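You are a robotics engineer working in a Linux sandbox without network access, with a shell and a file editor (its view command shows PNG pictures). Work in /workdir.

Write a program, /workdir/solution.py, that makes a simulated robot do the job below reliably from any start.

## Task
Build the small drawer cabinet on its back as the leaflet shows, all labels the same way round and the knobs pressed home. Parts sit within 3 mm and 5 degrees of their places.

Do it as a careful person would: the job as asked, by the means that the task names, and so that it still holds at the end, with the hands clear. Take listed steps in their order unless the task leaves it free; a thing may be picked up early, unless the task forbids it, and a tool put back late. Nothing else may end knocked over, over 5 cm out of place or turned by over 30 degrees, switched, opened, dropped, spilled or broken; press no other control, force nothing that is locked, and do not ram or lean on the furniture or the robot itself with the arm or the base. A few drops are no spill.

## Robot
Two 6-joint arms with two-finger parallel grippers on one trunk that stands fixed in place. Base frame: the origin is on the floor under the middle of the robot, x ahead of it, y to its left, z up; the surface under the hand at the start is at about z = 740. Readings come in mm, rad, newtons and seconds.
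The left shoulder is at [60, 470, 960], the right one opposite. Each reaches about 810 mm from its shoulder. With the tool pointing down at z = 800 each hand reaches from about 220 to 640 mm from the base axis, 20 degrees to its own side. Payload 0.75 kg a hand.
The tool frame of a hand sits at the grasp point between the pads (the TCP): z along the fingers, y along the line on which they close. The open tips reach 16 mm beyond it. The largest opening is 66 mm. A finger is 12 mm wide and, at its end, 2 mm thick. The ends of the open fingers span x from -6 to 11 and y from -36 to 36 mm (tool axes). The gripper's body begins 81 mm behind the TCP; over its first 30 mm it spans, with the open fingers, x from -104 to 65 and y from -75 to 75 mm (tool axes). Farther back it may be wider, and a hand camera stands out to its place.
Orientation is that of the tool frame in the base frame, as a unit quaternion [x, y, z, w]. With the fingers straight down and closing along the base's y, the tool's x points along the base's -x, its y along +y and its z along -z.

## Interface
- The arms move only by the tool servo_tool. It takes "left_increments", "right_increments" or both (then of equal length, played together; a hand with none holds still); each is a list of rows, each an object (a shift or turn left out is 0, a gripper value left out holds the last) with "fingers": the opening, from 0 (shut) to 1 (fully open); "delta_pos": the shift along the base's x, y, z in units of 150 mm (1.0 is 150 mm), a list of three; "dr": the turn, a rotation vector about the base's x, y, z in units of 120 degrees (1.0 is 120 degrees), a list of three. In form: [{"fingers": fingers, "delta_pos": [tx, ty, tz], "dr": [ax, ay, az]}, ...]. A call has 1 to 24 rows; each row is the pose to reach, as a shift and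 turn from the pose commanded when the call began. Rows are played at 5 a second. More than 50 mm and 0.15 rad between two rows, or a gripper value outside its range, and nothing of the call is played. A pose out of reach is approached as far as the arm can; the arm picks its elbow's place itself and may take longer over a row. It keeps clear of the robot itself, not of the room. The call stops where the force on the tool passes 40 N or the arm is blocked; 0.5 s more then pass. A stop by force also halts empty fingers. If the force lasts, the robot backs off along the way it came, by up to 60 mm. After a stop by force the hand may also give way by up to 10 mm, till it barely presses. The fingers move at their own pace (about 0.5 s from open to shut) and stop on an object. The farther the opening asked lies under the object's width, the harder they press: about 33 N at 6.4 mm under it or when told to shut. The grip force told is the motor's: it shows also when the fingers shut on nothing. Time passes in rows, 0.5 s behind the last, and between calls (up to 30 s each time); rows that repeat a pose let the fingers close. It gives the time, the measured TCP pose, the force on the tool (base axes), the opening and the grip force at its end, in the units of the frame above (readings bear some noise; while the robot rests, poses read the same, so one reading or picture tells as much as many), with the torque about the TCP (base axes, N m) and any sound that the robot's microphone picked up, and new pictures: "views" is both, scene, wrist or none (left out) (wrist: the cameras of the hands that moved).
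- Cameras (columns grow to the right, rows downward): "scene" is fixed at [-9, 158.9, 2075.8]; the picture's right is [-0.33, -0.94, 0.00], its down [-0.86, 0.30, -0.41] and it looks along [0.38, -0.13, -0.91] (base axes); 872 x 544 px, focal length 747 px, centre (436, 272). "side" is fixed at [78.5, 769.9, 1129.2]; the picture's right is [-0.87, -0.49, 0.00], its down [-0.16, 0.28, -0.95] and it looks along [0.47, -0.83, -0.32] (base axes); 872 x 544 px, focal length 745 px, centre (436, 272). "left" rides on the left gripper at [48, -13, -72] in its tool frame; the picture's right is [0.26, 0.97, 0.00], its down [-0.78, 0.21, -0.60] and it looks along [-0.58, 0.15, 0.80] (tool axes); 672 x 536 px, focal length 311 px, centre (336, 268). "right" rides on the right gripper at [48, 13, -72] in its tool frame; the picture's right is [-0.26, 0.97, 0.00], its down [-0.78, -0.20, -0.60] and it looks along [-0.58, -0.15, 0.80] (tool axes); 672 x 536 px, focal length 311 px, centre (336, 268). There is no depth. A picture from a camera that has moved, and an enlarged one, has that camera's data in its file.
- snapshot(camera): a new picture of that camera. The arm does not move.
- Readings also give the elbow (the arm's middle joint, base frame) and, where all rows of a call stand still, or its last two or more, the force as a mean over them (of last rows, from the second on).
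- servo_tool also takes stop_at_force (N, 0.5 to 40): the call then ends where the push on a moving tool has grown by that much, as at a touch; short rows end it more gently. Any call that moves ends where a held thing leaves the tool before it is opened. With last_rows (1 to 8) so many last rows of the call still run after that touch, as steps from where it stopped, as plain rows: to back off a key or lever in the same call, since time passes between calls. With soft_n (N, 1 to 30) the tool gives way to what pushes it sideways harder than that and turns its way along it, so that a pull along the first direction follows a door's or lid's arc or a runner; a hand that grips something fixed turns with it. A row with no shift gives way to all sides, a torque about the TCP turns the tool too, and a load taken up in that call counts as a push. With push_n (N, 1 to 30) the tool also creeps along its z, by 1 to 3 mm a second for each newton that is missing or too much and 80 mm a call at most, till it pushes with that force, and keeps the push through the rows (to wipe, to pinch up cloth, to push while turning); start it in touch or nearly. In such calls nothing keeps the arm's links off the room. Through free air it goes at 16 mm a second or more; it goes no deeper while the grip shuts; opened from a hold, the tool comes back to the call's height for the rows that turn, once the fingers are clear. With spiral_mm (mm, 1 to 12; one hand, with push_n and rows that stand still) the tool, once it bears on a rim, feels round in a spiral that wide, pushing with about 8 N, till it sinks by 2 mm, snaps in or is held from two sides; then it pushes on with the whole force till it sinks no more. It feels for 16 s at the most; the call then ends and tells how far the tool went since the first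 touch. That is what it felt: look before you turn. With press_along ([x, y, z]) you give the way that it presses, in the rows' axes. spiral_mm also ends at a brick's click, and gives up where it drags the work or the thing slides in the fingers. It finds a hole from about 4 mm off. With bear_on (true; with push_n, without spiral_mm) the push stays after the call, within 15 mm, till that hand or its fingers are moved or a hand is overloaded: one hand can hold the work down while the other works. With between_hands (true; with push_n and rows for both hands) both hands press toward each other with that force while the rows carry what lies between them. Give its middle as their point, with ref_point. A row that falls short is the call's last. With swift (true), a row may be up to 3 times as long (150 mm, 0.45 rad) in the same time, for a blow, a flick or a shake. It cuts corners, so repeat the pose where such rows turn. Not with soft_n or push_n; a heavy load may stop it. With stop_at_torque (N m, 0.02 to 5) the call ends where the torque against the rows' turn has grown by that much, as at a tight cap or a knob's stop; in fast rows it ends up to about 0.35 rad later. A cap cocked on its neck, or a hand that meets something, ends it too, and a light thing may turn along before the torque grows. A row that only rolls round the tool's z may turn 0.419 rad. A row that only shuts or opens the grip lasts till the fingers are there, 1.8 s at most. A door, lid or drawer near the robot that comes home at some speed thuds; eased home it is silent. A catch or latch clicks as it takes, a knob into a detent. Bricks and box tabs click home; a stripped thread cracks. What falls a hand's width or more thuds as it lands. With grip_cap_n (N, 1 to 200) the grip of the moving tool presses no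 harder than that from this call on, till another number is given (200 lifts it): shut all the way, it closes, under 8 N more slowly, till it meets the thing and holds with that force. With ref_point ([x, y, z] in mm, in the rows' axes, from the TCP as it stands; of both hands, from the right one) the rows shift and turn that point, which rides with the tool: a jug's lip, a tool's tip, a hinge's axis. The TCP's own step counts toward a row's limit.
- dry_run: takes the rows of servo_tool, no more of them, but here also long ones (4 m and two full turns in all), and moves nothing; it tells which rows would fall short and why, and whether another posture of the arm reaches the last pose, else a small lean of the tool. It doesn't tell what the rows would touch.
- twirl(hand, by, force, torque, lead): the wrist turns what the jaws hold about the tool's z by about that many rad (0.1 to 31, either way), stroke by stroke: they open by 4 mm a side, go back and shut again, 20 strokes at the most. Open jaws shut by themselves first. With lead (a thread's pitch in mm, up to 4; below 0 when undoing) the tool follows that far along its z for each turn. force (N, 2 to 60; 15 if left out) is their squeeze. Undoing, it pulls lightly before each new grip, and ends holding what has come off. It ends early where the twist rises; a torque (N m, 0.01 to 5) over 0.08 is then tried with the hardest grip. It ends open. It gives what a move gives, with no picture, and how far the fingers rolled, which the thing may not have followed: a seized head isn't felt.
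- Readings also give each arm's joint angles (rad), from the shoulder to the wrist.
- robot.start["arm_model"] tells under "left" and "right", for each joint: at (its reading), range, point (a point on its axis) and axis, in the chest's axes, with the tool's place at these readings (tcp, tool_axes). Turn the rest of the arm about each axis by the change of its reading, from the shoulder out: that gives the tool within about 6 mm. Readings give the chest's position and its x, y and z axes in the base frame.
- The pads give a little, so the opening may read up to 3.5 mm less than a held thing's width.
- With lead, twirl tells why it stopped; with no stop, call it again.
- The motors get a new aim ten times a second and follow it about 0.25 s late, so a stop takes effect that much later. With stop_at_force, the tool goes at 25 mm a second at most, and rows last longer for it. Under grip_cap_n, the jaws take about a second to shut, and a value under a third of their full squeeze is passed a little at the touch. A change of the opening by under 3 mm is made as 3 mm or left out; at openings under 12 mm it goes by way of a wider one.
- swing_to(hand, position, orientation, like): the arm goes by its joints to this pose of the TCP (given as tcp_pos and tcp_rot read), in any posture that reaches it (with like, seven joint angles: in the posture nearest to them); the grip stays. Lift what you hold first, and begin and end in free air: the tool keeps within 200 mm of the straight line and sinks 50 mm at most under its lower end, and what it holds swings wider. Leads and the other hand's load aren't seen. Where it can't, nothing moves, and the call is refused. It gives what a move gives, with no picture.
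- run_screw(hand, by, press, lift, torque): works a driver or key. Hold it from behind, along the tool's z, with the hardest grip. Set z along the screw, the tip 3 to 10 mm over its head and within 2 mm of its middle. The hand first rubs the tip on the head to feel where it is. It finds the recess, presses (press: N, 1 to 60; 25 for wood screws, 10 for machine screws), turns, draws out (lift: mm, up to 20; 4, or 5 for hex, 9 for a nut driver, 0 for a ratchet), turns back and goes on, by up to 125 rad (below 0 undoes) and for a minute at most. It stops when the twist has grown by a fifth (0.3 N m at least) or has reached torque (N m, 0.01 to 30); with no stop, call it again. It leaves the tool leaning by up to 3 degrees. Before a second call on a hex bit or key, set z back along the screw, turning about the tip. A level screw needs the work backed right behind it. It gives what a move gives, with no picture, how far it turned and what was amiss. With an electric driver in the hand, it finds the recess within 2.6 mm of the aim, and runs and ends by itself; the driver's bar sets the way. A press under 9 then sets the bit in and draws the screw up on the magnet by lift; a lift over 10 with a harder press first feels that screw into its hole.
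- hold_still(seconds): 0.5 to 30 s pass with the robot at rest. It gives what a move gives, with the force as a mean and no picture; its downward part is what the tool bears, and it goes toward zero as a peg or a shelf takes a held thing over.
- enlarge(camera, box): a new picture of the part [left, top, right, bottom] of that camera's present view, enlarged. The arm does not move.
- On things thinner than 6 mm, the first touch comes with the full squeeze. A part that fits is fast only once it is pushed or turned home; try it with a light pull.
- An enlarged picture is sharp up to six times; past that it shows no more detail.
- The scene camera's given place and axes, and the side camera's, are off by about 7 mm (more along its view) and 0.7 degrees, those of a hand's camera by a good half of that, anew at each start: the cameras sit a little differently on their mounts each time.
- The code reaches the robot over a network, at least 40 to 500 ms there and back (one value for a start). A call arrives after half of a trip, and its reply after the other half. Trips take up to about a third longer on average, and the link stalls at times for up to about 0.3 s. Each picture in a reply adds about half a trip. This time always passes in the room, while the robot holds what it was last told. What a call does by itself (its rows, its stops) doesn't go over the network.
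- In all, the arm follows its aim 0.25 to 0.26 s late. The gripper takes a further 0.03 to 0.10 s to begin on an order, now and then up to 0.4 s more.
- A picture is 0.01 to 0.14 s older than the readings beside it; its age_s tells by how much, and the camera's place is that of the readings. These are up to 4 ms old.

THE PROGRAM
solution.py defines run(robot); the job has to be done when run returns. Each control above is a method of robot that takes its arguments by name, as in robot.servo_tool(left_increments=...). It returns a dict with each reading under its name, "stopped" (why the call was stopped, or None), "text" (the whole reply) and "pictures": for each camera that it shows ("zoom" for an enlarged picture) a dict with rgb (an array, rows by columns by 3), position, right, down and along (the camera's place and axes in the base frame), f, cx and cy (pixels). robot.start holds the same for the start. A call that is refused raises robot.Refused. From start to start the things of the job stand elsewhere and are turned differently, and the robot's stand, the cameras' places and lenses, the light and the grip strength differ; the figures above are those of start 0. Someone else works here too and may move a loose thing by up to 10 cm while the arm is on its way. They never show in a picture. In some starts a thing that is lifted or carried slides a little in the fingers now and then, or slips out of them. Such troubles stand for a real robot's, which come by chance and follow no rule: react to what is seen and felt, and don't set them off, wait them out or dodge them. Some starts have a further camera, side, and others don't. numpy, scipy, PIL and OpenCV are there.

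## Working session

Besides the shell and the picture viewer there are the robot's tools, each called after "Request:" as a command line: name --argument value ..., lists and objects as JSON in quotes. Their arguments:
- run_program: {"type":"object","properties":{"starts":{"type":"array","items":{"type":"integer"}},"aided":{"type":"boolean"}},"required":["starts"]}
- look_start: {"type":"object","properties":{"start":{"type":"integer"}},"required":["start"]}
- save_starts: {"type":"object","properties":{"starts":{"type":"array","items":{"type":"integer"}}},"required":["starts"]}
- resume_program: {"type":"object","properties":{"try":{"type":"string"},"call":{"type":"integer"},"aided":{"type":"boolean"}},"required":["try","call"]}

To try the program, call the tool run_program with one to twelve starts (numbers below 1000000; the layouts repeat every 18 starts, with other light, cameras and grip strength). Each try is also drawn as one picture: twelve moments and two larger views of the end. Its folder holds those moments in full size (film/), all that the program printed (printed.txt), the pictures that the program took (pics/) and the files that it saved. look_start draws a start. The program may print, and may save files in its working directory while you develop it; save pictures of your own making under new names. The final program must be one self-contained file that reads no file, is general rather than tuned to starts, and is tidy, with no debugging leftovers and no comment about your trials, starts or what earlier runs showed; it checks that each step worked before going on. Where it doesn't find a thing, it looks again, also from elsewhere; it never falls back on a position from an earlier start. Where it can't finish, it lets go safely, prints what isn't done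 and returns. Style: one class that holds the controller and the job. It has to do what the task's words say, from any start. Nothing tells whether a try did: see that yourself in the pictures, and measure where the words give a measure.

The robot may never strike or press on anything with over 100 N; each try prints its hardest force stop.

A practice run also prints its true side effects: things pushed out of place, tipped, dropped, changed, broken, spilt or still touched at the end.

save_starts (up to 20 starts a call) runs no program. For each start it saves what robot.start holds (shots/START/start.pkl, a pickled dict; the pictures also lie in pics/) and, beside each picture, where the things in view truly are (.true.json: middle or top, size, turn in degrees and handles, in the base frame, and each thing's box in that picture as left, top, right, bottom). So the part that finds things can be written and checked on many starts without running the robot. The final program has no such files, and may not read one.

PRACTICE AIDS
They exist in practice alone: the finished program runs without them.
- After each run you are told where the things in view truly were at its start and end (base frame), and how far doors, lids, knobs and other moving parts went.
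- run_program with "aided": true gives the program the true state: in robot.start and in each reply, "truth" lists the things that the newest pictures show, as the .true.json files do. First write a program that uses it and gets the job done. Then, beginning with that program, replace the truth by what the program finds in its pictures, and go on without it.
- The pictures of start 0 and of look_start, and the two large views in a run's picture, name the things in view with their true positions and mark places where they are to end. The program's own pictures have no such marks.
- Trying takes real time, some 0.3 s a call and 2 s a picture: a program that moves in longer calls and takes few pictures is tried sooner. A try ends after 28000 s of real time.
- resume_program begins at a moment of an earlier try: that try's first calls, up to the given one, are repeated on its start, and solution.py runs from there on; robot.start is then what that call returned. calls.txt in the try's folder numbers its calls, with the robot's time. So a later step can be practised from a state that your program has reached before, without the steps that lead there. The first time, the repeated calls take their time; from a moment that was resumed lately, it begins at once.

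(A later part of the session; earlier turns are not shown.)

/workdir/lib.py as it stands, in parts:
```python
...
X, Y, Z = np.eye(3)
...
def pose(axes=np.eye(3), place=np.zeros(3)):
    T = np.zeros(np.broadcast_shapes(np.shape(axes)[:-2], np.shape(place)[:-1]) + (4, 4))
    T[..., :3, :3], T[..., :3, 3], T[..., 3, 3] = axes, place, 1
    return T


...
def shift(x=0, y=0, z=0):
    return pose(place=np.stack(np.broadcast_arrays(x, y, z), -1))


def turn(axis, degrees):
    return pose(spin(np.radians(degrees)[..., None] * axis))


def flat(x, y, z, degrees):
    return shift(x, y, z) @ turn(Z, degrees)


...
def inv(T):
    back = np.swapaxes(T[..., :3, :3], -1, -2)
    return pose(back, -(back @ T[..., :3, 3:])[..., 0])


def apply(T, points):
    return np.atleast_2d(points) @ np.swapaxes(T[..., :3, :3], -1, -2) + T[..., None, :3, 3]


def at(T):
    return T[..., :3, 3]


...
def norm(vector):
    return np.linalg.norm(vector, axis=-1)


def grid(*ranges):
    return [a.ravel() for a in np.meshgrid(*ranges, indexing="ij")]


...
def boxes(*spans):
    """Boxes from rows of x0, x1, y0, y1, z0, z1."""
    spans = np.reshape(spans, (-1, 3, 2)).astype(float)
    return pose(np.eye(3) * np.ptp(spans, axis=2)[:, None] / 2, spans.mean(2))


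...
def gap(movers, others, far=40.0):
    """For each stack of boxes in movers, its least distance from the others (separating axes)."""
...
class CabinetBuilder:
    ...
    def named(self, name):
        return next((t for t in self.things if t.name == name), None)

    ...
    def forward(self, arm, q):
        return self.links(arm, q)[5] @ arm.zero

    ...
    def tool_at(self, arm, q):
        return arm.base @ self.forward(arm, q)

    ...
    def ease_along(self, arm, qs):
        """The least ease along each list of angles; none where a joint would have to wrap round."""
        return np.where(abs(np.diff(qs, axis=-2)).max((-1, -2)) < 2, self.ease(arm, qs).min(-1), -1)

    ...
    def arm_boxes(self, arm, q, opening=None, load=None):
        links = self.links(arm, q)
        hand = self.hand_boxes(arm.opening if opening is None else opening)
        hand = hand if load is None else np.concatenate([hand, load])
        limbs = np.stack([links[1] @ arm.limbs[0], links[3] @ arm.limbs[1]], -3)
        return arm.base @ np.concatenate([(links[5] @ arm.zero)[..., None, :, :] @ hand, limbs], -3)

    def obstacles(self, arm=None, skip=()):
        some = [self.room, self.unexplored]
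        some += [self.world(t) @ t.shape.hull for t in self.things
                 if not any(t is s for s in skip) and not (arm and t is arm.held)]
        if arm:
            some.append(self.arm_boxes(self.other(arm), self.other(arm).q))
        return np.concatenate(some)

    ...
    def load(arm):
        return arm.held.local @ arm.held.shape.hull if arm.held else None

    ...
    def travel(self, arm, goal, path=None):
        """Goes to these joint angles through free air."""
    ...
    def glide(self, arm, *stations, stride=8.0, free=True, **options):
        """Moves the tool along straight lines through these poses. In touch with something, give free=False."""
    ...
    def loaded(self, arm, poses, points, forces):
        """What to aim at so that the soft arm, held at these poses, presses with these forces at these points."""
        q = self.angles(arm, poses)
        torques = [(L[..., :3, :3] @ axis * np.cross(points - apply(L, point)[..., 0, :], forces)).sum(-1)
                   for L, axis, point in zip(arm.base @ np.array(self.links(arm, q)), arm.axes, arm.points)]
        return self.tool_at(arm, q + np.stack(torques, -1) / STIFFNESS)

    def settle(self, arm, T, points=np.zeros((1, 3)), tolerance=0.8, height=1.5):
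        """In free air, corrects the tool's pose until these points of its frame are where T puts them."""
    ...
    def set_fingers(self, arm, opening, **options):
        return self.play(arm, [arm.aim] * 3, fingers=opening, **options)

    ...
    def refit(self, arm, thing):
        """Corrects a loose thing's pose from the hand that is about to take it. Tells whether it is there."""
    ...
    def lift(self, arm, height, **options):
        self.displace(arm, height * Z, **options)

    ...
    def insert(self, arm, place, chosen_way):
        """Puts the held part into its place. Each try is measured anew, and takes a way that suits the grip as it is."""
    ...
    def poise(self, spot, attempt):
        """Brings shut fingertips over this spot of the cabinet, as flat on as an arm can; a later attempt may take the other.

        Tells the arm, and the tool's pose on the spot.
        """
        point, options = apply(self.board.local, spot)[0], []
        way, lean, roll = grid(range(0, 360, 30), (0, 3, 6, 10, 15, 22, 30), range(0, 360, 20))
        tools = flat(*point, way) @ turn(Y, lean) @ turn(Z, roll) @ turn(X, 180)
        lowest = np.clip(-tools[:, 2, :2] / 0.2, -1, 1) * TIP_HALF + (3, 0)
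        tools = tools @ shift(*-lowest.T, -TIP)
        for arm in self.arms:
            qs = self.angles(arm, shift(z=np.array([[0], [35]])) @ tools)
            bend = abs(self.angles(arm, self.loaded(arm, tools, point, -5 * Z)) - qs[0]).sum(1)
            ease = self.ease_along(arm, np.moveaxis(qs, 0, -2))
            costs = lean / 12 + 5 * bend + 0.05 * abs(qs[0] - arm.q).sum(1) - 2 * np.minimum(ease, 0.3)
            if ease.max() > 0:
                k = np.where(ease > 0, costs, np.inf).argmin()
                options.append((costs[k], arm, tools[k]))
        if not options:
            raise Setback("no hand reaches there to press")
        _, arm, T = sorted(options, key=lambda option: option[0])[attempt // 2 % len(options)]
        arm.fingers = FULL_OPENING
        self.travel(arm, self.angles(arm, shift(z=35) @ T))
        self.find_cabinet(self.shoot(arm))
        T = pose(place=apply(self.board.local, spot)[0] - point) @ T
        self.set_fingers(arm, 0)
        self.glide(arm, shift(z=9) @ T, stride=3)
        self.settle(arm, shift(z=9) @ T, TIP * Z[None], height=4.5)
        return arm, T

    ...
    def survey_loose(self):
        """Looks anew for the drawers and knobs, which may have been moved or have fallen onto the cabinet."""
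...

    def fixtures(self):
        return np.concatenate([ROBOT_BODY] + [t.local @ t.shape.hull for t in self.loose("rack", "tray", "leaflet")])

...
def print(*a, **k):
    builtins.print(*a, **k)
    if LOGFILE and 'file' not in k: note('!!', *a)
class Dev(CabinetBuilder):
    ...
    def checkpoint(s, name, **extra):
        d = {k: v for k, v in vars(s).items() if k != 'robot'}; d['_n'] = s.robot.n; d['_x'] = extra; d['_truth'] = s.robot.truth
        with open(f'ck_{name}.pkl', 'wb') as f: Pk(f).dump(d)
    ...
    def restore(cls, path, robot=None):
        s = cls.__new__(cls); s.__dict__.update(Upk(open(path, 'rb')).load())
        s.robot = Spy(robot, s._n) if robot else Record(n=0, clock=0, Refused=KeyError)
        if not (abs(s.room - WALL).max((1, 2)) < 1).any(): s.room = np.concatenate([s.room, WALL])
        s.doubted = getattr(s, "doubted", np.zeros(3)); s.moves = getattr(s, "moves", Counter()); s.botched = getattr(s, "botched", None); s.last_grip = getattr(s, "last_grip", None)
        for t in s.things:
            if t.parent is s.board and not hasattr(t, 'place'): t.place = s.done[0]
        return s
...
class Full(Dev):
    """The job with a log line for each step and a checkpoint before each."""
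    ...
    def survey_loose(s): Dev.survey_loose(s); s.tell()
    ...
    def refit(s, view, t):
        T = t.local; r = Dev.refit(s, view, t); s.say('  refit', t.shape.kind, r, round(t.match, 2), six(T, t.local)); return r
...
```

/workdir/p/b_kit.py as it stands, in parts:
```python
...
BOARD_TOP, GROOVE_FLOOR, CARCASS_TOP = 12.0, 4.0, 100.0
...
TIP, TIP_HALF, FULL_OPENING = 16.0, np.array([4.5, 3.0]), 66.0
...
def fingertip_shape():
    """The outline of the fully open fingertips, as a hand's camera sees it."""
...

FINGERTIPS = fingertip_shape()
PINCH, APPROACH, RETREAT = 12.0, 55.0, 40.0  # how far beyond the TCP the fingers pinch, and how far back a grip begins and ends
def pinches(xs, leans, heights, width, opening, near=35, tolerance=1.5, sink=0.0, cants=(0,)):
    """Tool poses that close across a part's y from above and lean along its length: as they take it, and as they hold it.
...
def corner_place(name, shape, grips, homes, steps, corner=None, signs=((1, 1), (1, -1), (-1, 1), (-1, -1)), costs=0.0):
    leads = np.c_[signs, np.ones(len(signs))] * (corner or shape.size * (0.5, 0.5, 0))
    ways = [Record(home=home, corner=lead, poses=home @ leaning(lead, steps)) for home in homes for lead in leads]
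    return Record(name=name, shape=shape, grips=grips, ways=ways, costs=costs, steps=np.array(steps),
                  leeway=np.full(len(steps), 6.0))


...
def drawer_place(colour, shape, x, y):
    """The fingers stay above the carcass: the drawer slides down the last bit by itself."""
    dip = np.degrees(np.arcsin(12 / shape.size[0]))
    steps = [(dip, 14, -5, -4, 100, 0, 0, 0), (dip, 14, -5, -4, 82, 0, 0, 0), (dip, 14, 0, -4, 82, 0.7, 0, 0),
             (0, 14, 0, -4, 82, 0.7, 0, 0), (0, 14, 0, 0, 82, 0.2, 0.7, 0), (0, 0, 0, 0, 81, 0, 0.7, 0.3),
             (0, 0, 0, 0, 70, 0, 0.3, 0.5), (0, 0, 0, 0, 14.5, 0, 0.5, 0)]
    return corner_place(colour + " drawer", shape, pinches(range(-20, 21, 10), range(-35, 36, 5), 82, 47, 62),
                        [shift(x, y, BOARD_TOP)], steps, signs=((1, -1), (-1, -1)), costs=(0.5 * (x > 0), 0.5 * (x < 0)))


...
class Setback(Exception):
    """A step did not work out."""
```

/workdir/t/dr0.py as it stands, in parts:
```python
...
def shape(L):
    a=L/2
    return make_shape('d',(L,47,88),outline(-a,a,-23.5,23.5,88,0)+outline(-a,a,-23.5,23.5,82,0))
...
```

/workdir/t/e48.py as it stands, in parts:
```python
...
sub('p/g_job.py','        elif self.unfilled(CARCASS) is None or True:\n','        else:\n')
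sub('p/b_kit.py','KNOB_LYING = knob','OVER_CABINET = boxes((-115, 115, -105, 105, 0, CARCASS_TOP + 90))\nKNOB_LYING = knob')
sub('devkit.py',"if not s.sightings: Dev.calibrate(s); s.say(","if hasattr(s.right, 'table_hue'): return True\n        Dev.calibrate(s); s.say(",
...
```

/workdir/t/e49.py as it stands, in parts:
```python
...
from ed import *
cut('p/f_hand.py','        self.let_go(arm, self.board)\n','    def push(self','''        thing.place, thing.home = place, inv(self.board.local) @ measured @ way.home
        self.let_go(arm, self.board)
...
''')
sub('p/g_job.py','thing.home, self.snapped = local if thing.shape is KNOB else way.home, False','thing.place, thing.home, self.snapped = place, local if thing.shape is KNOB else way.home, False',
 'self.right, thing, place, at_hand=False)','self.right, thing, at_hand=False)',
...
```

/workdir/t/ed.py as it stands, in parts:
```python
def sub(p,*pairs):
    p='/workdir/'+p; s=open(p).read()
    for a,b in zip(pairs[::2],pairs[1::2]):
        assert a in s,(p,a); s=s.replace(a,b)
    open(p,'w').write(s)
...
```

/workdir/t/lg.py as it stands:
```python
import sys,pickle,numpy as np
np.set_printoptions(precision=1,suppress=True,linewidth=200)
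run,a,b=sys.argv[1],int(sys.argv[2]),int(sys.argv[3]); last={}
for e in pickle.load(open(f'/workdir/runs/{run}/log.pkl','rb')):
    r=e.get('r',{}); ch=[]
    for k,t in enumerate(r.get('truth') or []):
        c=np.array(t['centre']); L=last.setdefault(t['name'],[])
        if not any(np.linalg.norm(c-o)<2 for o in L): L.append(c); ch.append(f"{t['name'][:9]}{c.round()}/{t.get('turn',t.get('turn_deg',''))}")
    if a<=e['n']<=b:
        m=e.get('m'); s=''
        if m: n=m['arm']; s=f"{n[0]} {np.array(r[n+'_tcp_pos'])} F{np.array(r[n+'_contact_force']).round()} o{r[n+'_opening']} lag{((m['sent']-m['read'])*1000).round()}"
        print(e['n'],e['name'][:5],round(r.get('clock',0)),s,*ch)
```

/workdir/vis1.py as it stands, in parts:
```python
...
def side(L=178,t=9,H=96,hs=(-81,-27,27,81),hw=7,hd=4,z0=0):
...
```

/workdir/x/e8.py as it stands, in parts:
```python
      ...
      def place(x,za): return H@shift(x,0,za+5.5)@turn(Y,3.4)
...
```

View /workdir/runs/062_start37/film.png

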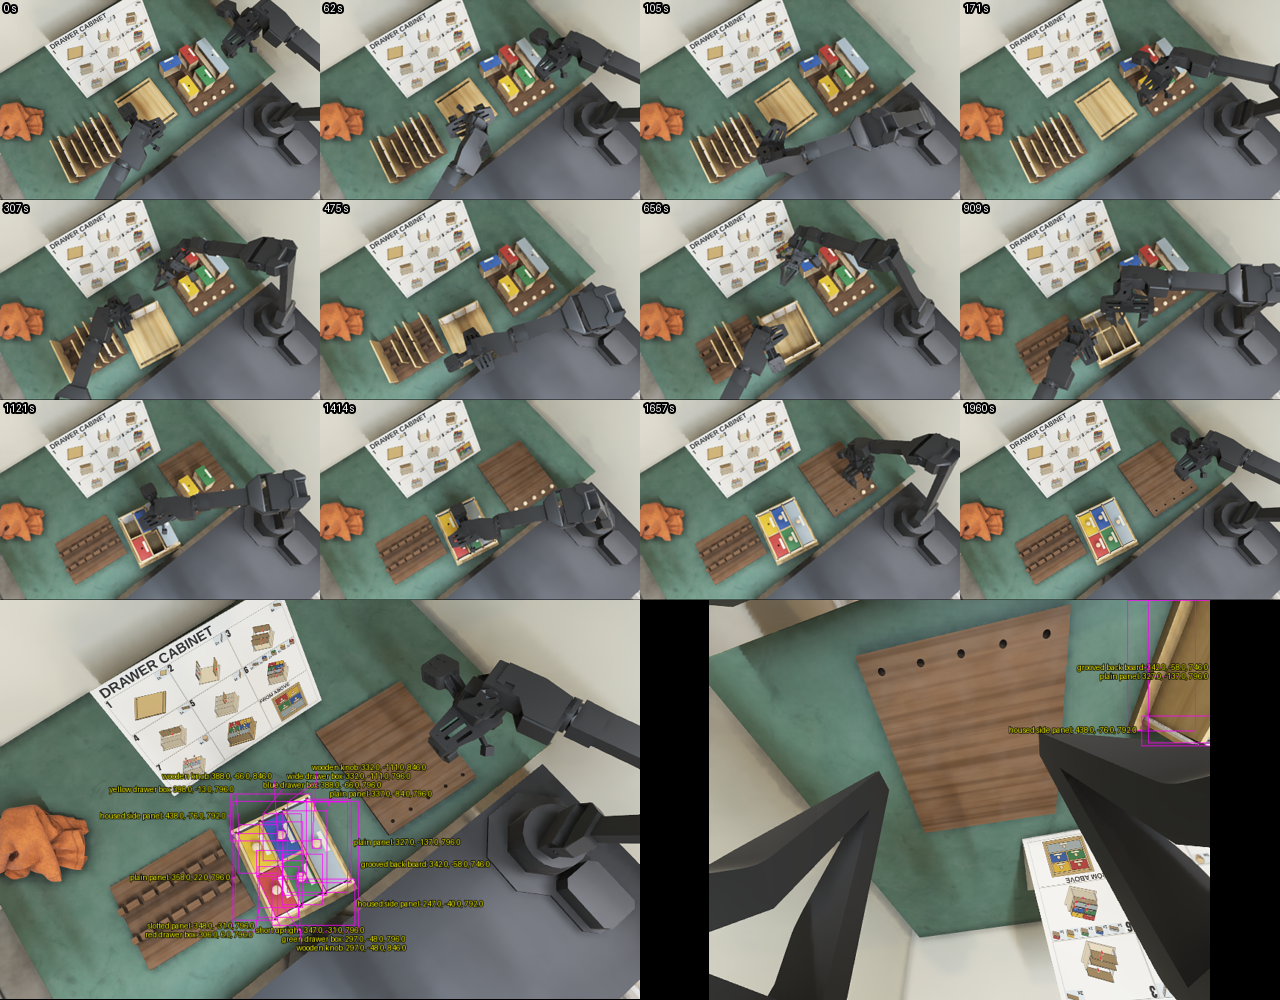

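```bash
cd /workdir && awk '{n=substr($1,2)+0} n>=455 && n<=560 || /!!/' runs/062_start37/log.txt | cut -c1-200; python t/lg.py 062_start37 470 492 | cut -c1-260; python t/led.py 062_start37 485 1 | cut -c1-260
```

```text
!! Setback: the side does not sit in its place.
[459 t=1125]   lead_in True [ 1.6 -0.4 16.4 -0.  -0.1 -0.3]
[463 t=1130]   misplaced 4.1 0.99 158 [-0.4  0.8  1.5 -0.  -1.1  0.2]
[469 t=1138]   misplaced 1.5 0.95 968 [0.1 0.7 0.4 0.1 0.5 0.1]
[469 t=1138] CK 10 done
[469 t=1138] take green drawer right merit 1.9 lean 0 [ 372. -393.  752.] for [-47.   0.  12.]
[471 t=1142]   refit drawer True 1.0 [-0.1  0.  -0.3 -0.  -0.  -0. ]
[474 t=1148]   taken: open 46.1 moved [-0.3  0.3 -0.4 -0.   0.1  0.2]
[478 t=1157]   watch: board [ 3.9 -0.2 -0.1 -0.1 -0.1 -0.1] held [ 0.3  0.4  0.1  0.2 -0.2 -0.1] 0.92 105
[487 t=1182]   lead_in False [-12.    7.8  25.7   0.9   0.4  -0. ]
!! Setback: the cabinet is not where it was.
[492 t=1194] CK RECOVER
[493 t=1198] set down [ 372. -393.  752.] [-0.  0.  1.]
[518 t=1236] loose: gre(404,-390,0.0) yel(378,-308,1.0) kno(272,-487,1.0) kno(274,-437,1.0) kno(279,-388,1.0) kno(282,-337,1.0) kno(286,-288,1.0)
[518 t=1236] CK 10 done
[518 t=1236] take yellow drawer right merit 1.7 lean 5 [ 378. -308.  752.] for [47. 54. 12.]
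[520 t=1257]   refit drawer True 0.98 [-0.2 -0.3  0.2 -0.   0.  -0. ]
[523 t=1263]   taken: open 46.1 moved [-0.1 -1.3  0.  -0.1 -0.1 -0. ]
[528 t=1277]   watch: board [ 5.6  1.6 -0.9  0.1  0.  -0.5] held [-0.2  0.2  0.1  0.2  0.3 -0. ] 0.95 93
[539 t=1308]   lead_in True [ 2.2  0.2 16.5  0.1 -0.4  0.1]
[543 t=1313]   misplaced 1.3 0.93 107 [-0.5  1.  -0.1 -0.1  0.2  0. ]
[543 t=1313] CK 11 done
[543 t=1313] take green drawer right merit 2.1 lean 30 [ 404. -390.  795.] for -
[546 t=1345]   refit drawer True 0.99 [ 0.2  0.2 -0.3  0.   0.1 -0.5]
[550 t=1352]   taken: open 46.1 moved [ 0.1  0.8 -0.4 -0.   0.1 -0.6]
[552 t=1354] set down [ 405. -315.  752.] [0. 0. 1.]
[558 t=1368] CK 11 done
[558 t=1368] take green drawer right merit 1.9 lean 0 [ 405. -315.  752.] for [-47.   0.  12.]
[560 t=1373]   refit drawer True 0.99 [ 0.8 -2.1 -0.5  0.   0.   0.3]
!! The side does not seem to sit in its place.
!! done 17 of 17; calls 862 cpu 137
470 servo 1142 r [ 384.8 -396.4  899.5] F[ 7.  2. -0.] o65.8 lag[ -4. -25.   5.  -1.  -8.  -7.]
471 snaps 0 
472 servo 1144 r [ 385.6 -397.5  879.6] F[1. 0. 3.] o61.8 lag[-0. -6.  6. -4. -7. -4.]
473 servo 1146 r [ 385.3 -397.4  845.2] F[ 2. -1.  3.] o61.8 lag[-1. -3.  5.  3. -7. -2.]
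474 servo 1148 r [ 385.2 -397.3  845.1] F[2. 0. 7.] o46.1 lag[ 1. -4.  5. -3. -8.  3.]
475 servo 1150 r [ 383.7 -397.4  902.7] F[-0. -1. -6.] o46.1 lag[  1. -28. -12.   1.   2.   1.] green dra[ 370. -396.  853.]/
476 servo 1155 r [297.1 -78.8 965.3] F[1. 2. 3.] o46.1 lag[ 2. -8.  2.  5. -7. -7.] green dra[279. -63. 922.]/
477 servo 1157 r [297.7 -78.7 950.9] F[1. 1. 3.] o46.1 lag[  2.  -7.   5.   9. -10. -11.] green dra[280. -62. 908.]/
478 snaps 0 
479 servo 1160 r [297.1 -78.9 957.5] F[ 1.  1. -5.] o46.1 lag[  0. -35.  -9.   2.  -3.  -2.] green dra[279. -63. 914.]/
480 servo 1162 r [300.7 -78.5 944. ] F[1. 2. 2.] o46.1 lag[-2. -7.  1.  4. -4. -4.] green dra[283. -62. 901.]/
481 servo 1164 r [300.  -78.2 935.7] F[ 0.  1. 10.] o46.1 lag[ 1.  1.  1. -1. -5. -8.] green dra[283. -62. 892.]/
482 servo 1167 r [303.7 -78.5 935.6] F[-6. -5.  3.] o46.1 lag[-15.  -0.  -8.  -8.  -7.  -4.] green dra[286. -63. 892.]/
483 servo 1170 r [298.5 -78.8 932.5] F[4. 7. 2.] o46.1 lag[  7. -23.   1.  -8.  -3.  13.] green dra[288. -63. 886.]/
484 servo 1171 r [295.4 -81.6 932.3] F[5. 9. 0.] o46.1 lag[  0. -23.   3.  -3.   5.  -0.] plain pan[320. -87. 796.]/ green dra[285. -66. 886.]/
485 servo 1176 r [297.2 -58.4 928.6] F[-4. -8.  2.] o46.1 lag[  1.   0. -10.  -3.   2.   2.] green dra[286. -55. 880.]/
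486 servo 1178 r [288.  -53.8 920.9] F[-3. -0. 12.] o46.1 lag[-13.   4.   6. -10. -16. -10.] green dra[282. -51. 873.]/
487 servo 1182 r [287.  -49.3 869.8] F[-6. -2. 17.] o43.2 lag[-26.   8.  14. -15. -16. -16.] grooved b[342. -59. 746.]/ housed si[439. -77. 792.]/ housed si[241. -40. 792.]/ slotted p[350. -32. 801.]/ short upr[350. -32. 800.]/ plain pan[357.  21. 796.]/ plain
488 servo 1186  housed si[245. -41. 793.]/ slotted p[351. -32. 803.]/ short upr[351. -32. 802.]/ green dra[300. -53. 878.]/
489 servo 1190 r [285.8 -49.7 955.6] F[ 2.  2. -3.] o40.0 lag[  3. -34. -14.   0.   0.   4.] housed si[246. -39. 792.]/ slotted p[347. -31. 796.]/ short upr[347. -31. 796.]/ plain pan[337. -84. 796.]/ plain pan[ 327. -137.  796.]/ green dra[292. -43. 938.]/ bl
490 servo 1192 r [300.7 -78.2 964.7] F[6. 8. 1.] o40.0 lag[ -2. -34.   4.   6.  -5.  -7.] green dra[306. -67. 949.]/
491 servo 1194 r [300.8 -79.  949.7] F[1. 2. 3.] o40.0 lag[-1. -8.  2.  6. -4. -6.] green dra[306. -68. 934.]/
492 snaps 0 
green drawer right FAIL lean 1.0 grip [13. -0. 95.] home [-47.   0.  12.] corner [ 43.5 -23.5   0. ] at [280. -51. 752.]
  480 aim [-5.   4.  94.  14.   7.9  1. ] is [-4.4  4.7 94.5 14.2  7.8  1. ] err [ 3.  -1.1  0.7] tilt 16 board [326.0, -60.0] -10.0
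  481 aim [-5.   4.  82.  14.   7.9  1. ] is [-5.4  5.2 86.1 14.6  7.9  0.7] err [ 3.8 -1.7 -0.1] tilt 16 board [326.0, -60.0] -10.0
  482 aim [ 7.3  1.6 81.9 13.8  7.   1. ] is [-0.7  5.3 86.2 14.1  7.4  1.7] err [ 3.  -1.9  0.4] tilt 15 board [326.0, -60.0] -10.0
  483 aim [ 7.2  2.  82.5 13.8 -0.9  0.1] is [ 7.7  3.5 86.3 14.5 -0.8  0.4] err [ 3.2 -1.  -0.1] tilt 15 board [326.0, -60.0] -10.0
  484 aim [ 4.  -3.6 81.4 13.5 -0.4 -0.1] is [ 4.4 -0.2 85.9 14.5 -0.5 -0.1] err [ 3.6 -1.3 -0. ] tilt 15 board [326.0, -60.0] -10.0
  485 aim [ 1.9 -3.1 80.5 -0.5 -0.1 -0.2] is [ 0.8 -0.8 84.1  0.2 -0.1 -0.1] err [ 6.  -1.1 -0.1] tilt 6 board [326.0, -60.0] -10.0
  486 aim [ 0.4 -1.5 69.3 -0.2  0.  -0.1] is [-10.5   2.5  76.    0.4   0.7   0.1] err [12.  -0.9  0.2] tilt 15 board [326.0, -60.0] -10.0
  487 aim [ 1.4 -2.2 14.3 -0.3 -0.1 -0.1] is [-12.    7.8  25.    0.9   0.4  -0. ] err [ 9.3 -3.6 27.3] tilt 49 board [342.0, -59.0] -10.0
```

```bash
cd /workdir && cat t/leadstat.py; cat > t/stepdev.py <<'EOF'
import sys,re; sys.path.insert(0,'/workdir')
from lib import *
kind,nsteps,depth=sys.argv[1],int(sys.argv[2]),float(sys.argv[3])
rows=[]
for f in sorted(glob.glob('/workdir/runs/05[19]*/log.txt')+glob.glob('/workdir/runs/06[2-9]*/log.txt')):
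    folder=os.path.dirname(f)
    if not os.path.exists(folder+'/log.pkl'): continue
    cks=sorted(glob.glob(folder+'/ck_0???.pkl'))
    if not cks: continue
    d=Full.restore(cks[0]); log={e['n']:e for e in pickle.load(open(folder+'/log.pkl','rb')) if 'refused' not in e}
    name=None
    for line in open(f):
        m=re.match(r'\[(\d+) t=\d+\] take (.*?) (left|right)',line)
        if m: name=m.group(2)
        m=re.match(r'\[(\d+) t=\d+\]   lead_in (\w+) (.*)',line)
        if m and kind in name:
            n=int(m.group(1)); out=[]
            for k in range(n-nsteps+1,n+1):
                mm=log[k].get('m')
                if not mm: out.append((np.nan,np.nan)); continue
                arm=d.left if mm['arm']=='left' else d.right
                A,B=d.forward(arm,mm['aim']+arm.offsets),d.forward(arm,mm['read']+arm.offsets)
                p=apply(inv(A),at(A)-depth*Z)[0]; e=apply(B,p)[0]-apply(A,p)[0]
                out.append((norm(e[:2]),e[2]))
            rows.append((folder[-11:],n,name,m.group(2),np.array(out),m.group(3)))
ok=np.array([r[4] for r in rows if r[3]=='True'])
print(len(ok),'ok')
for q in 50,90,97,100: print(q,'lateral',np.nanpercentile(ok[...,0],q,axis=0).round(1),'up',np.nanpercentile(ok[...,1],q,axis=0).round(1))
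lim=np.nanpercentile(ok,96,axis=0)
for r in rows:
    if r[3]!='True' or (r[4][:,1]>lim[:,1]+0.3).any() or (r[4][-2:,0]>lim[-2:,0]+0.3).any(): print(*r[:4],'lat',r[4][:,0].round(1),'up',r[4][:,1].round(1),r[5])
EOF
python t/stepdev.py drawer 7 94
```

```text
import re,glob,sys,collections
S=collections.defaultdict(lambda:[0,0]); F=collections.defaultdict(list)
for f in sorted(sum((glob.glob('/workdir/runs/'+p+'/log.txt') for p in sys.argv[1:]),[])):
    name=None
    for l in open(f):
        m=re.search(r'\] take (.*?) (left|right).*lean (\d+)',l)
        if m: name=m.group(1).split()[-1]; lean=m.group(3); arm=m.group(2)
        m=re.search(r'\[(\d+) .*(lead_in|latch_in) (True|False)',l)
        if m:
            S[name][0]+=1
            if m.group(3)=='False': S[name][1]+=1; F[name].append(f"{f.split('/')[-2].replace('start','')}@{m.group(1)}/{arm[0]}{lean}")
for k,v in S.items(): print(k,v,*F[k])
84 ok
50 lateral [0.9 1.6 1.1 9.9 8.3 3.2 5.3] up [ 0.7 -0.  -0.1  1.1  0.2  0.2  1.6]
90 lateral [ 1.5  3.6  2.5 11.   9.5  4.1  6.4] up [2.1 1.  0.9 2.4 1.1 1.9 2.9]
97 lateral [ 2.1  7.4  6.1 11.4 10.1  4.8  6.9] up [2.5 2.2 1.5 2.9 1.5 2.6 3.2]
100 lateral [ 2.4  9.8  9.6 11.9 10.6  5.5  7.3] up [2.9 2.8 2.6 4.  2.8 2.8 3.9]
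051_start22 464 red drawer True lat [2.1 2.2 1.5 9.7 8.6 5.5 5.7] up [ 1.2  0.7  0.8 -0.7  0.3  1.3  2.7] [-1.1 -0.6 17.4  0.1  0.3 -0.2]
051_start28 514 wide drawer True lat [0.7 0.4 0.7 9.1 8.6 3.6 6. ] up [-0.1  0.5  0.8  4.   0.7  0.   2.5] [-0.4 -1.  17.  -0.5  0.1 -0.1]
059_start24 445 wide drawer True lat [ 1.   2.3  0.9 10.4  8.2  4.6  5.5] up [2.7 2.4 2.6 0.9 2.8 2.8 3.9] [-1.6 -1.2 18.4 -0.3  0.5 -0.2]
059_start33 405 blue drawer True lat [ 1.1  0.6  0.4 11.   9.1  3.6  6.4] up [0.8 0.9 0.9 3.3 1.1 2.8 2.9] [-1.9 -0.1 17.2 -0.3  0.4  0. ]
059_start44 551 green drawer True lat [ 0.2  1.7  1.4 11.1 10.6  4.6  7.3] up [ 0.6 -0.2  0.4  0.7  1.   0.   1.3] [-0.8  0.4 15.8 -0.1  0.1 -0.1]
059_start44 625 red drawer True lat [ 1.8  3.6  1.9 11.6 10.1  4.2  7.1] up [-2.2 -0.6 -0.8 -0.   0.1  2.6 -1.2] [ 0.6 -0.4 13.3 -0.5 -0.   0. ]
062_start31 405 green drawer True lat [ 1.4  1.8  0.8 10.8  9.7  3.6  6.8] up [2.9 0.8 1.  1.3 1.  1.1 3.3] [-2.5 -0.3 18.  -0.   0.5 -0.1]
062_start37 487 green drawer False lat [ 1.4  8.8  1.3  3.4  2.6 11.7 16.7] up [ 4.2  4.3  3.8  4.5  3.9  7.3 11.4] [-12.    7.8  25.7   0.9   0.4  -0. ]
062_start39 355 wide drawer True lat [0.2 0.2 1.1 9.2 8.7 3.1 5.7] up [-0.1  2.3 -0.1  0.9  0.3  1.3  3. ] [-0.9 -0.8 17.4 -0.3  0.  -0.4]
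062_start39 465 red drawer True lat [0.3 2.5 1.3 9.4 9.  3.1 5.7] up [ 2.2  2.8  0.8  2.   1.6 -0.2  2.9] [-1.1 -1.  17.5 -0.3  0.3  0.1]
062_start40 479 green drawer True lat [ 0.5  1.5  0.9 11.9 10.4  5.   7. ] up [ 2.  -0.3  0.  -0.6 -0.2 -2.9  2.1] [-0.7  0.  16.6  0.   0.2  0.1]
062_start40 527 red drawer True lat [1.4 2.8 2.6 8.7 8.7 3.4 5.4] up [ 2.7  0.7  0.9  1.3  1.1 -2.   0.4] [-1.5 -1.  15.  -0.4  0.3 -0.1]
```

```bash
cd /workdir && python t/stepdev.py upright 11 60; python t/stepdev.py side 5 70; grep -n "CK\|loose\|!!" runs/062_start31/log.txt | tail -32 | cut -c1-220
```

```text
17 ok
50 lateral [0.7 4.1 3.6 2.3 0.8 0.5 0.6 5.7 4.8 1.5 0.9] up [0.8 0.8 2.7 5.2 0.1 1.1 0.5 1.4 1.1 0.5 2.2]
90 lateral [2.2 5.2 5.1 2.6 1.  1.  1.3 6.7 6.2 2.3 1.5] up [1.8 2.  3.  5.6 0.8 1.6 2.1 2.4 2.6 1.9 2.5]
97 lateral [4.7 5.5 5.4 2.7 1.3 1.1 2.9 6.9 6.7 2.4 1.6] up [2.4 2.3 3.9 5.8 0.9 1.8 2.8 2.5 3.4 2.2 2.7]
100 lateral [5.3 5.6 5.6 2.8 1.5 1.2 4.3 7.1 6.9 2.4 1.6] up [2.7 2.6 4.6 5.9 1.  1.9 3.2 2.6 3.5 2.2 2.9]
062_start31 377 upright True lat [0.8 4.3 4.2 2.4 0.8 0.5 1.2 4.6 5.1 1.5 1.5] up [2.7 1.7 2.7 5.  0.8 1.5 2.3 2.6 3.2 2.2 2.6] [ 1.  -0.3  0.9  0.1 -0.2  0.2]
062_start38 368 upright True lat [5.3 2.9 1.  0.2 0.3 0.5 4.3 3.9 1.2 1.1 1.4] up [-0.4  2.6  4.6  0.1  0.3  0.6  3.2  0.7 -1.   0.   2.9] [ 0.   0.4  0.7  0.1 -0.3  0.4]
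36 ok
50 lateral [1.5 3.1 4.3 2.2 3.4] up [2.2 1.8 1.5 3.  3.1]
90 lateral [ 4.1 10.1  5.6  3.3  4.8] up [3.1 2.8 3.2 3.9 3.7]
97 lateral [ 6.9 11.1  5.9  3.5  5.8] up [3.4 3.7 3.8 4.3 4.1]
100 lateral [ 8.8 11.7  6.6  3.5  6.8] up [3.6 4.  4.4 4.3 4.6]
051_start28 172 side True lat [2.8 6.5 4.4 1.  3.8] up [-0.2  2.8  4.4  2.5  2.1] [ 2.1  1.5 -0.4 -0.3 -0.1 -0.1]
051_start30 161 side False lat [1.  0.2 8.3 6.3 4. ] up [-2.8  2.3  4.1  4.6 10. ] [ 0.3  5.   7.8  0.4  0.7 -0.2]
059_start24 122 side False lat [2.5 3.6 0.8 7.  4. ] up [2.8 2.  0.3 4.1 9. ] [-1.5 -4.2  6.5 -0.4 -0.4 -0.4]
059_start35 112 side True lat [nan 2.9 5.2 3.  4.4] up [nan 4.  1.  3.2 3.4] [-1.8 -3.6  0.5 -0.4 -0.1 -0.2]
059_start44 172 side False lat [0.9 0.2 6.4 4.6 5.3] up [-1.3  1.8  2.9  3.8  9.3] [ 1.5  6.5  7.3  0.5  0.2 -0.4]
059_start44 191 side False lat [0.6 1.1 9.2 4.8 4.8] up [-0.6  2.   0.9  2.6  9. ] [ 1.5  6.   7.   0.3  0.4 -0.1]
059_start44 209 side False lat [0.8 0.9 9.7 3.  3. ] up [-1.1  2.6  2.1  3.2  8. ] [ 3.4  4.1  6.   0.1 -0.  -0. ]
059_start44 226 side False lat [0.8 1.2 2.7 1.5 5.5] up [-0.1 -0.6  0.5 -1.3  5.6] [-7.   0.3  3.9  0.4  0.7  0.1]
062_start37 193 side True lat [0.6 4.9 1.7 2.2 3. ] up [2.  1.2 1.7 3.9 4.6] [-1.   0.4  2.  -0.   0.4  0.1]
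062_start38 123 side True lat [1.5 3.7 4.7 1.2 6.8] up [2.3 1.9 0.2 3.8 3.8] [-5.4 -4.5  0.5 -0.4  0.3 -0.5]
59:[308 t=823] CK 5 done
66:[344 t=918] CK 6 done
73:[381 t=995] CK 7 done
80:[409 t=1064] CK 8 done
87:[432 t=1117] CK 9 done
94:[457 t=1178] CK 10 done
99:[472 t=1217] CK 10 done
107:[501 t=1277] CK 11 done
108:!! Setback: no red drawer can be taken up.
109:[501 t=1277] CK RECOVER
110:[521 t=1305] loose: red(617,-351,0.0) kno(326,-398,1.0) kno(327,-348,1.0) kno(327,-298,1.0) kno(328,-248,1.0) kno(328,-198,1.0)
111:[521 t=1305] CK 11 done
112:!! Setback: no red drawer can be taken up.
113:[521 t=1305] CK RECOVER
114:[541 t=1342] loose: red(617,-351,0.0) kno(327,-398,1.0) kno(327,-348,1.0) kno(327,-297,1.0) kno(328,-248,1.0) kno(329,-197,1.0)
115:[541 t=1342] CK 11 done
116:!! Setback: no red drawer can be taken up.
117:[541 t=1342] CK RECOVER
118:[561 t=1373] loose: red(617,-350,0.0) kno(324,-396,1.0) kno(326,-347,1.0) kno(326,-296,1.0) kno(327,-245,1.0) kno(328,-196,1.0)
119:[561 t=1373] CK 11 done
120:!! Setback: no red drawer can be taken up.
121:[561 t=1373] CK RECOVER
122:[581 t=1404] loose: red(617,-351,0.0) kno(325,-396,1.0) kno(327,-346,1.0) kno(326,-295,1.0) kno(328,-249,1.0) kno(328,-196,1.0)
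123:[581 t=1404] CK 11 done
124:!! Setback: no red drawer can be taken up.
125:[581 t=1404] CK RECOVER
126:[601 t=1439] loose: red(617,-351,0.0) kno(325,-397,1.0) kno(327,-348,1.0) kno(328,-298,1.0) kno(328,-248,1.0) kno(329,-198,1.0)
127:[601 t=1439] CK 11 done
128:!! Setback: no red drawer can be taken up.
129:!! Stopped: too many setbacks in a row.
130:!! Not mounted: red drawer, knob, knob, knob, knob, knob
131:!! done 11 of 17; calls 602 cpu 161
```

View /workdir/runs/062_start31/film.png

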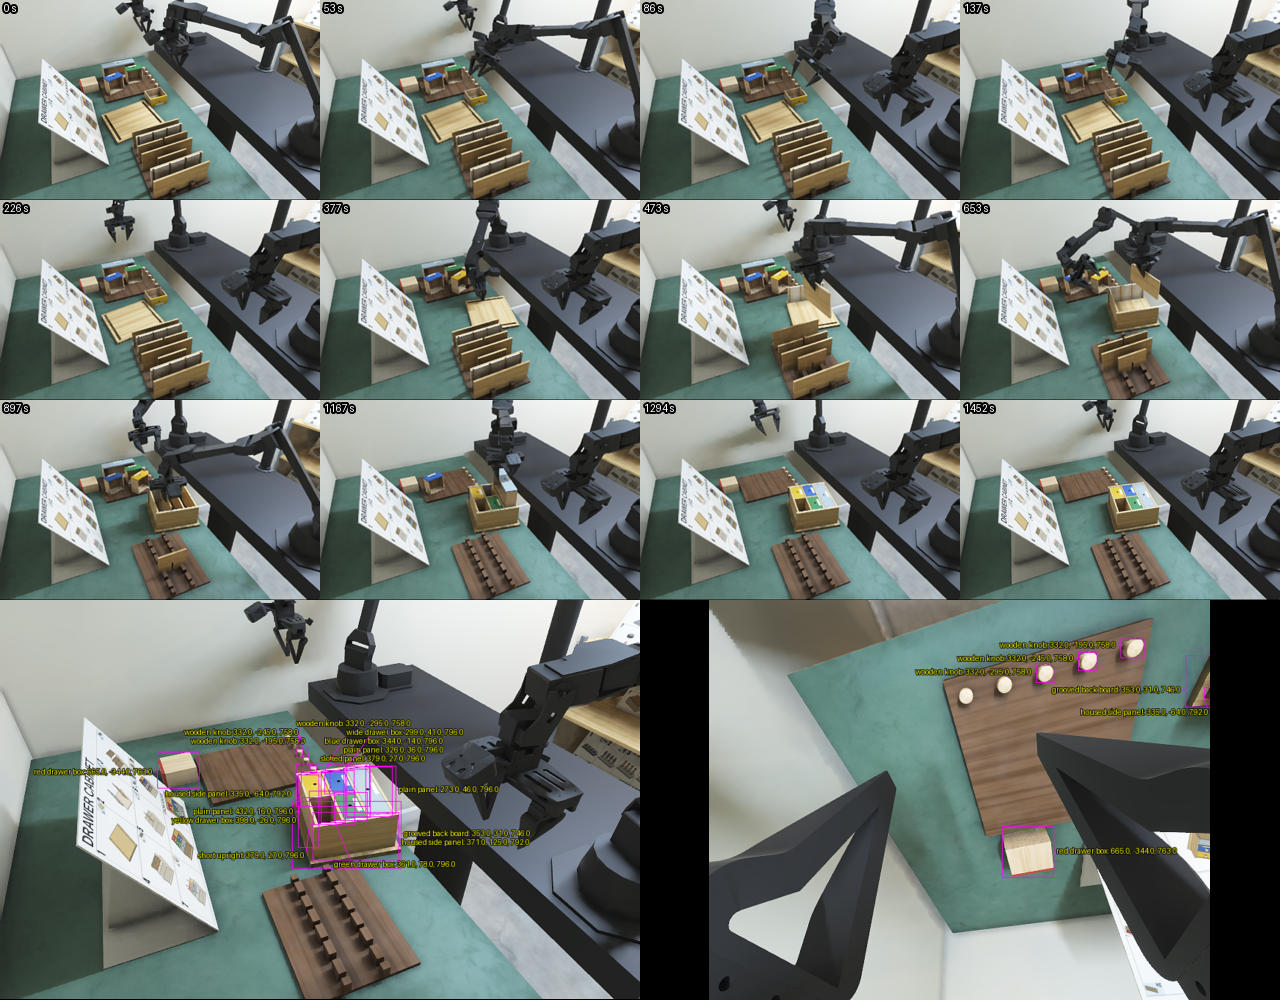

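```bash
cd /workdir && python - <<'EOF'
import sys; sys.path.insert(0,'t')
from ed import *
sub('p/b_kit.py', """    steps = [(dip, 14, -5, -4, 100, 0, 0, 0), (dip, 14, -5, -4, 82, 0, 0, 0), (dip, 14, 0, -4, 82, 0.7, 0, 0),
             (0, 14, 0, -4, 82, 0.7, 0, 0),""", """    steps = [(dip, 14, -8, -5, 100, 0, 0, 0), (dip, 14, -8, -5, 82, 0, 0, 0), (dip, 14, 0, -5, 82, 0.7, 0, 0),
             (0, 14, 0, -5, 82, 0.7, 0, 0),""")
sub('p/b_kit.py', """    return corner_place(colour + " drawer", shape, pinches(range(-20, 21, 10), range(-35, 36, 5), 82, 47, 62),
                        [shift(x, y, BOARD_TOP)], steps, signs=((1, -1), (-1, -1)), costs=(0.5 * (x > 0), 0.5 * (x < 0)))
""", """    place = corner_place(colour + " drawer", shape, pinches(range(-20, 21, 10), range(-35, 36, 5), 82, 47, 62),
                         [shift(x, y, BOARD_TOP)], steps, signs=((1, -1), (-1, -1)), costs=(0.5 * (x > 0), 0.5 * (x < 0)))
    place.leeway[[1, 6]] = 3.6
    return place
""")
sub('p/g_job.py', """    def fixtures(self):""", '''    def tip_over(self, drawer):
        """A drawer on its open side is too broad for the fingers. Shut fingertips press on it near a top edge and draw
        that edge round and down, so that it tips onto a narrow side. Tells whether there is a way."""
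        arm, others = self.right, self.obstacles(skip=[drawer])
        way, lean, cant, roll = grid(range(0, 360, 90), (30, 40, 50), range(-40, 41, 10), range(0, 360, 45))
        half = np.where(way % 180, 44, drawer.shape.size[0] / 2)
        pivots = drawer.local @ shift(0, 23.5, 44) @ turn(X, 90) @ turn(Z, way) @ shift(half)
        angles, forces = np.array([(0, 0), (0, 0), (0, 2), (0, 6), (15, 6), (30, 4), (45, 2), (60, 0.5), (72, 0), (72, 0)]).T
        spots = at(turn(Y, angles) @ shift(-6, 0, 47)) + np.outer((40, 8, 0, 0, 0, 0, 0, 0, 0, 0), Z)
        spots[-1] += (60, 0, 30)
        tools = on_tips(turn(Y, lean) @ turn(X, cant) @ turn(Z, roll) @ turn(X, 180))
        paths = pivots[:, None] @ pose(place=spots) @ tools[:, None]
        qs = self.angles(arm, paths)
        ease = self.ease_along(arm, qs)
        usable = (ease > 0) & (half < 50) & (gap(pivots[:, None] @ boxes((0, 100, -44, 44, 4, 90)), others) > 2)
        usable[usable] = gap(self.arm_boxes(arm, qs[usable], 0).reshape(usable.sum(), -1, 4, 4), others) > 4 if usable.any() else []
        if not usable.any():
            return False
        k = np.where(usable, np.minimum(ease, 0.5) - abs(cant) / 100 - abs(lean - 40) / 100, -np.inf).argmax()
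        print('DBG', way[k], lean[k], cant[k], roll[k], ease[k])
        arm.fingers, before = FULL_OPENING, drawer.local
        self.travel(arm, self.angles(arm, shift(z=20) @ paths[k, 0]))
        if not self.refit(arm, drawer):
            raise Setback(f"the {drawer.name} is not where it was")
        path, pivot = drawer.local @ inv(before) @ paths[k], drawer.local @ inv(before) @ pivots[k]
        aims = self.loaded(arm, path, apply(pivot, spots), -(pivot @ turn(Y, angles))[:, :3, 2] * forces[:, None])
        self.set_fingers(arm, 0)
        self.glide(arm, path[1], stride=4)
        self.settle(arm, path[1], TIP * Z[None], height=4.5)
        for aim in aims[2:]:
            self.glide(arm, aim, stride=2, free=False)
        self.lift(arm, 80)
        arm.fingers = FULL_OPENING
        self.survey_loose()
        return True

    def fixtures(self):''')
sub('p/b_kit.py', '''FINGERTIPS = fingertip_shape()''', '''def on_tips(tools):
    """These orientations of the tool, placed so that the lowest spot of the shut fingertips lies at the origin."""
    lowest = np.clip(-tools[..., 2, :2] / 0.2, -1, 1) * TIP_HALF + (3, 0)
    return tools @ shift(*-lowest.T, -TIP)


FINGERTIPS = fingertip_shape()''')
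sub('p/f_hand.py', '''        tools = flat(*point, way) @ turn(Y, lean) @ turn(Z, roll) @ turn(X, 180)
        lowest = np.clip(-tools[:, 2, :2] / 0.2, -1, 1) * TIP_HALF + (3, 0)
        tools = tools @ shift(*-lowest.T, -TIP)
''', '''        tools = on_tips(flat(*point, way) @ turn(Y, lean) @ turn(Z, roll) @ turn(X, 180))
''')
EOF
cat > x/e27.py <<'EOF'
def experiment(d):
    red = d.named('red drawer'); glide = d.glide
    def spy(arm, *a, **k):
        r = glide(arm, *a, **k); t = next((t for t in d.robot.truth if 'red' in t['name']), None)
        print(d.robot.n, 'tip', apply(arm.tool.local, TIP * Z)[0].round(1), 'aim', apply(d.tool_at(arm, arm.aim), TIP * Z)[0].round(1), t and (t['centre'], t['tilt'], t['yaw']))
        return r
    d.glide = spy
    print(at(red.local @ shift(z=44)), red.local[:3, :3])
    print(d.tip_over(red))
    del d.glide
    d.checkpoint('tipped')
EOF
./mk.sh x/e27.py runs/062_start31/ck_0501.pkl; python - <<'EOF'
from lib import *
d=Full.restore('/workdir/runs/062_start31/ck_0501.pkl')
red=d.named('red drawer'); print(red.local.round(2), d.named('leaflet').local.round(2), d.tray.local.round(2), d.unexplored)
try: print(d.tip_over(red))
except Exception as e: print(repr(e))
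EOF
```

```text
resume at call 501
[[   0.02    0.04    1.    617.07]
 [  -1.      0.      0.02 -350.85]
 [  -0.     -1.      0.04  761.69]
 [   0.      0.      0.      1.  ]] [[  0.86   0.05   0.5  680.59]
 [ -0.04   1.    -0.01 -14.48]
 [ -0.5   -0.01   0.87 739.66]
 [  0.     0.     0.     1.  ]] [[   1.      0.01   -0.    456.6 ]
 [  -0.01    1.      0.   -299.13]
 [   0.     -0.      1.    740.2 ]
 [   0.      0.      0.      1.  ]] [[[190.43   0.     0.   809.57]
  [  0.   350.     0.   550.  ]
  [  0.     0.    62.5  802.5 ]
  [  0.     0.     0.     1.  ]]]
False
```

```bash
cd /workdir && python - <<'EOF'
import sys; sys.path.insert(0,'t')
from ed import *
sub('p/g_job.py', "boxes((0, 100, -44, 44, 4, 90)), others) > 2)", "boxes((0, 80, -40, 40, 8, 90)), others) > 0)")
EOF
./mk.sh x/e27.py runs/062_start31/ck_0501.pkl; python - <<'EOF'
from lib import *
d=Full.restore('/workdir/runs/062_start31/ck_0501.pkl')
red=d.named('red drawer')
try: print(d.tip_over(red))
except Exception as e: print(repr(e))
EOF
```

```text
resume at call 501
DBG 180 30 -40 0 0.20573851743337296
AttributeError("'types.SimpleNamespace' object has no attribute 'servo_tool'")
```

```bash
cd /workdir && cat > /tmp/dbg.py <<'EOF'
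from lib import *
self=Full.restore('/workdir/runs/062_start31/ck_0501.pkl')
drawer=self.named('red drawer')
arm, others = self.right, self.obstacles(skip=[drawer])
way, lean, cant, roll = grid(range(0, 360, 90), (20,30, 40, 50), range(-50, 51, 10), range(0, 360, 45))
half = np.where(way % 180, 44, drawer.shape.size[0] / 2)
pivots = drawer.local @ shift(0, 23.5, 44) @ turn(X, 90) @ turn(Z, way) @ shift(half)
angles, forces = np.array([(0, 0), (0, 0), (0, 2), (0, 6), (15, 6), (30, 4), (45, 2), (60, 0.5), (72, 0), (72, 0)]).T
spots = at(turn(Y, angles) @ shift(-6, 0, 47)) + np.outer((40, 8, 0, 0, 0, 0, 0, 0, 0, 0), Z)
spots[-1] += (60, 0, 30)
tools = on_tips(turn(Y, lean) @ turn(X, cant) @ turn(Z, roll) @ turn(X, 180))
paths = pivots[:, None] @ pose(place=spots) @ tools[:, None]
qs = self.angles(arm, paths); ease = self.ease_along(arm, qs)
room=gap(self.arm_boxes(arm, qs, 0).reshape(len(qs), -1, 4, 4), others)
land=gap(pivots[:, None] @ boxes((0, 80, -40, 40, 8, 90)), others)
for w in range(0,360,90):
    print(w, 'land', land[way==w][0].round(1), pivots[way==w][0][:3,[0,3]].T.round(1))
    for l in (20,30,40,50):
        print('  ',l,[ (round(float(ease[s].max()),2), round(float(np.where(ease[s]>0,room[s],-99).max()))) for c in range(-50,51,10) for s in [(way==w)&(lean==l)&(cant==c)]])
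EOF
PYTHONPATH=. python /tmp/dbg.py
```

```text
Traceback (most recent call last):
  File "/tmp/dbg.py", line 1, in <module>
    from lib import *
  File "/workdir/lib.py", line 10, in <module>
    import cv2
ModuleNotFoundError: No module named 'cv2'
```

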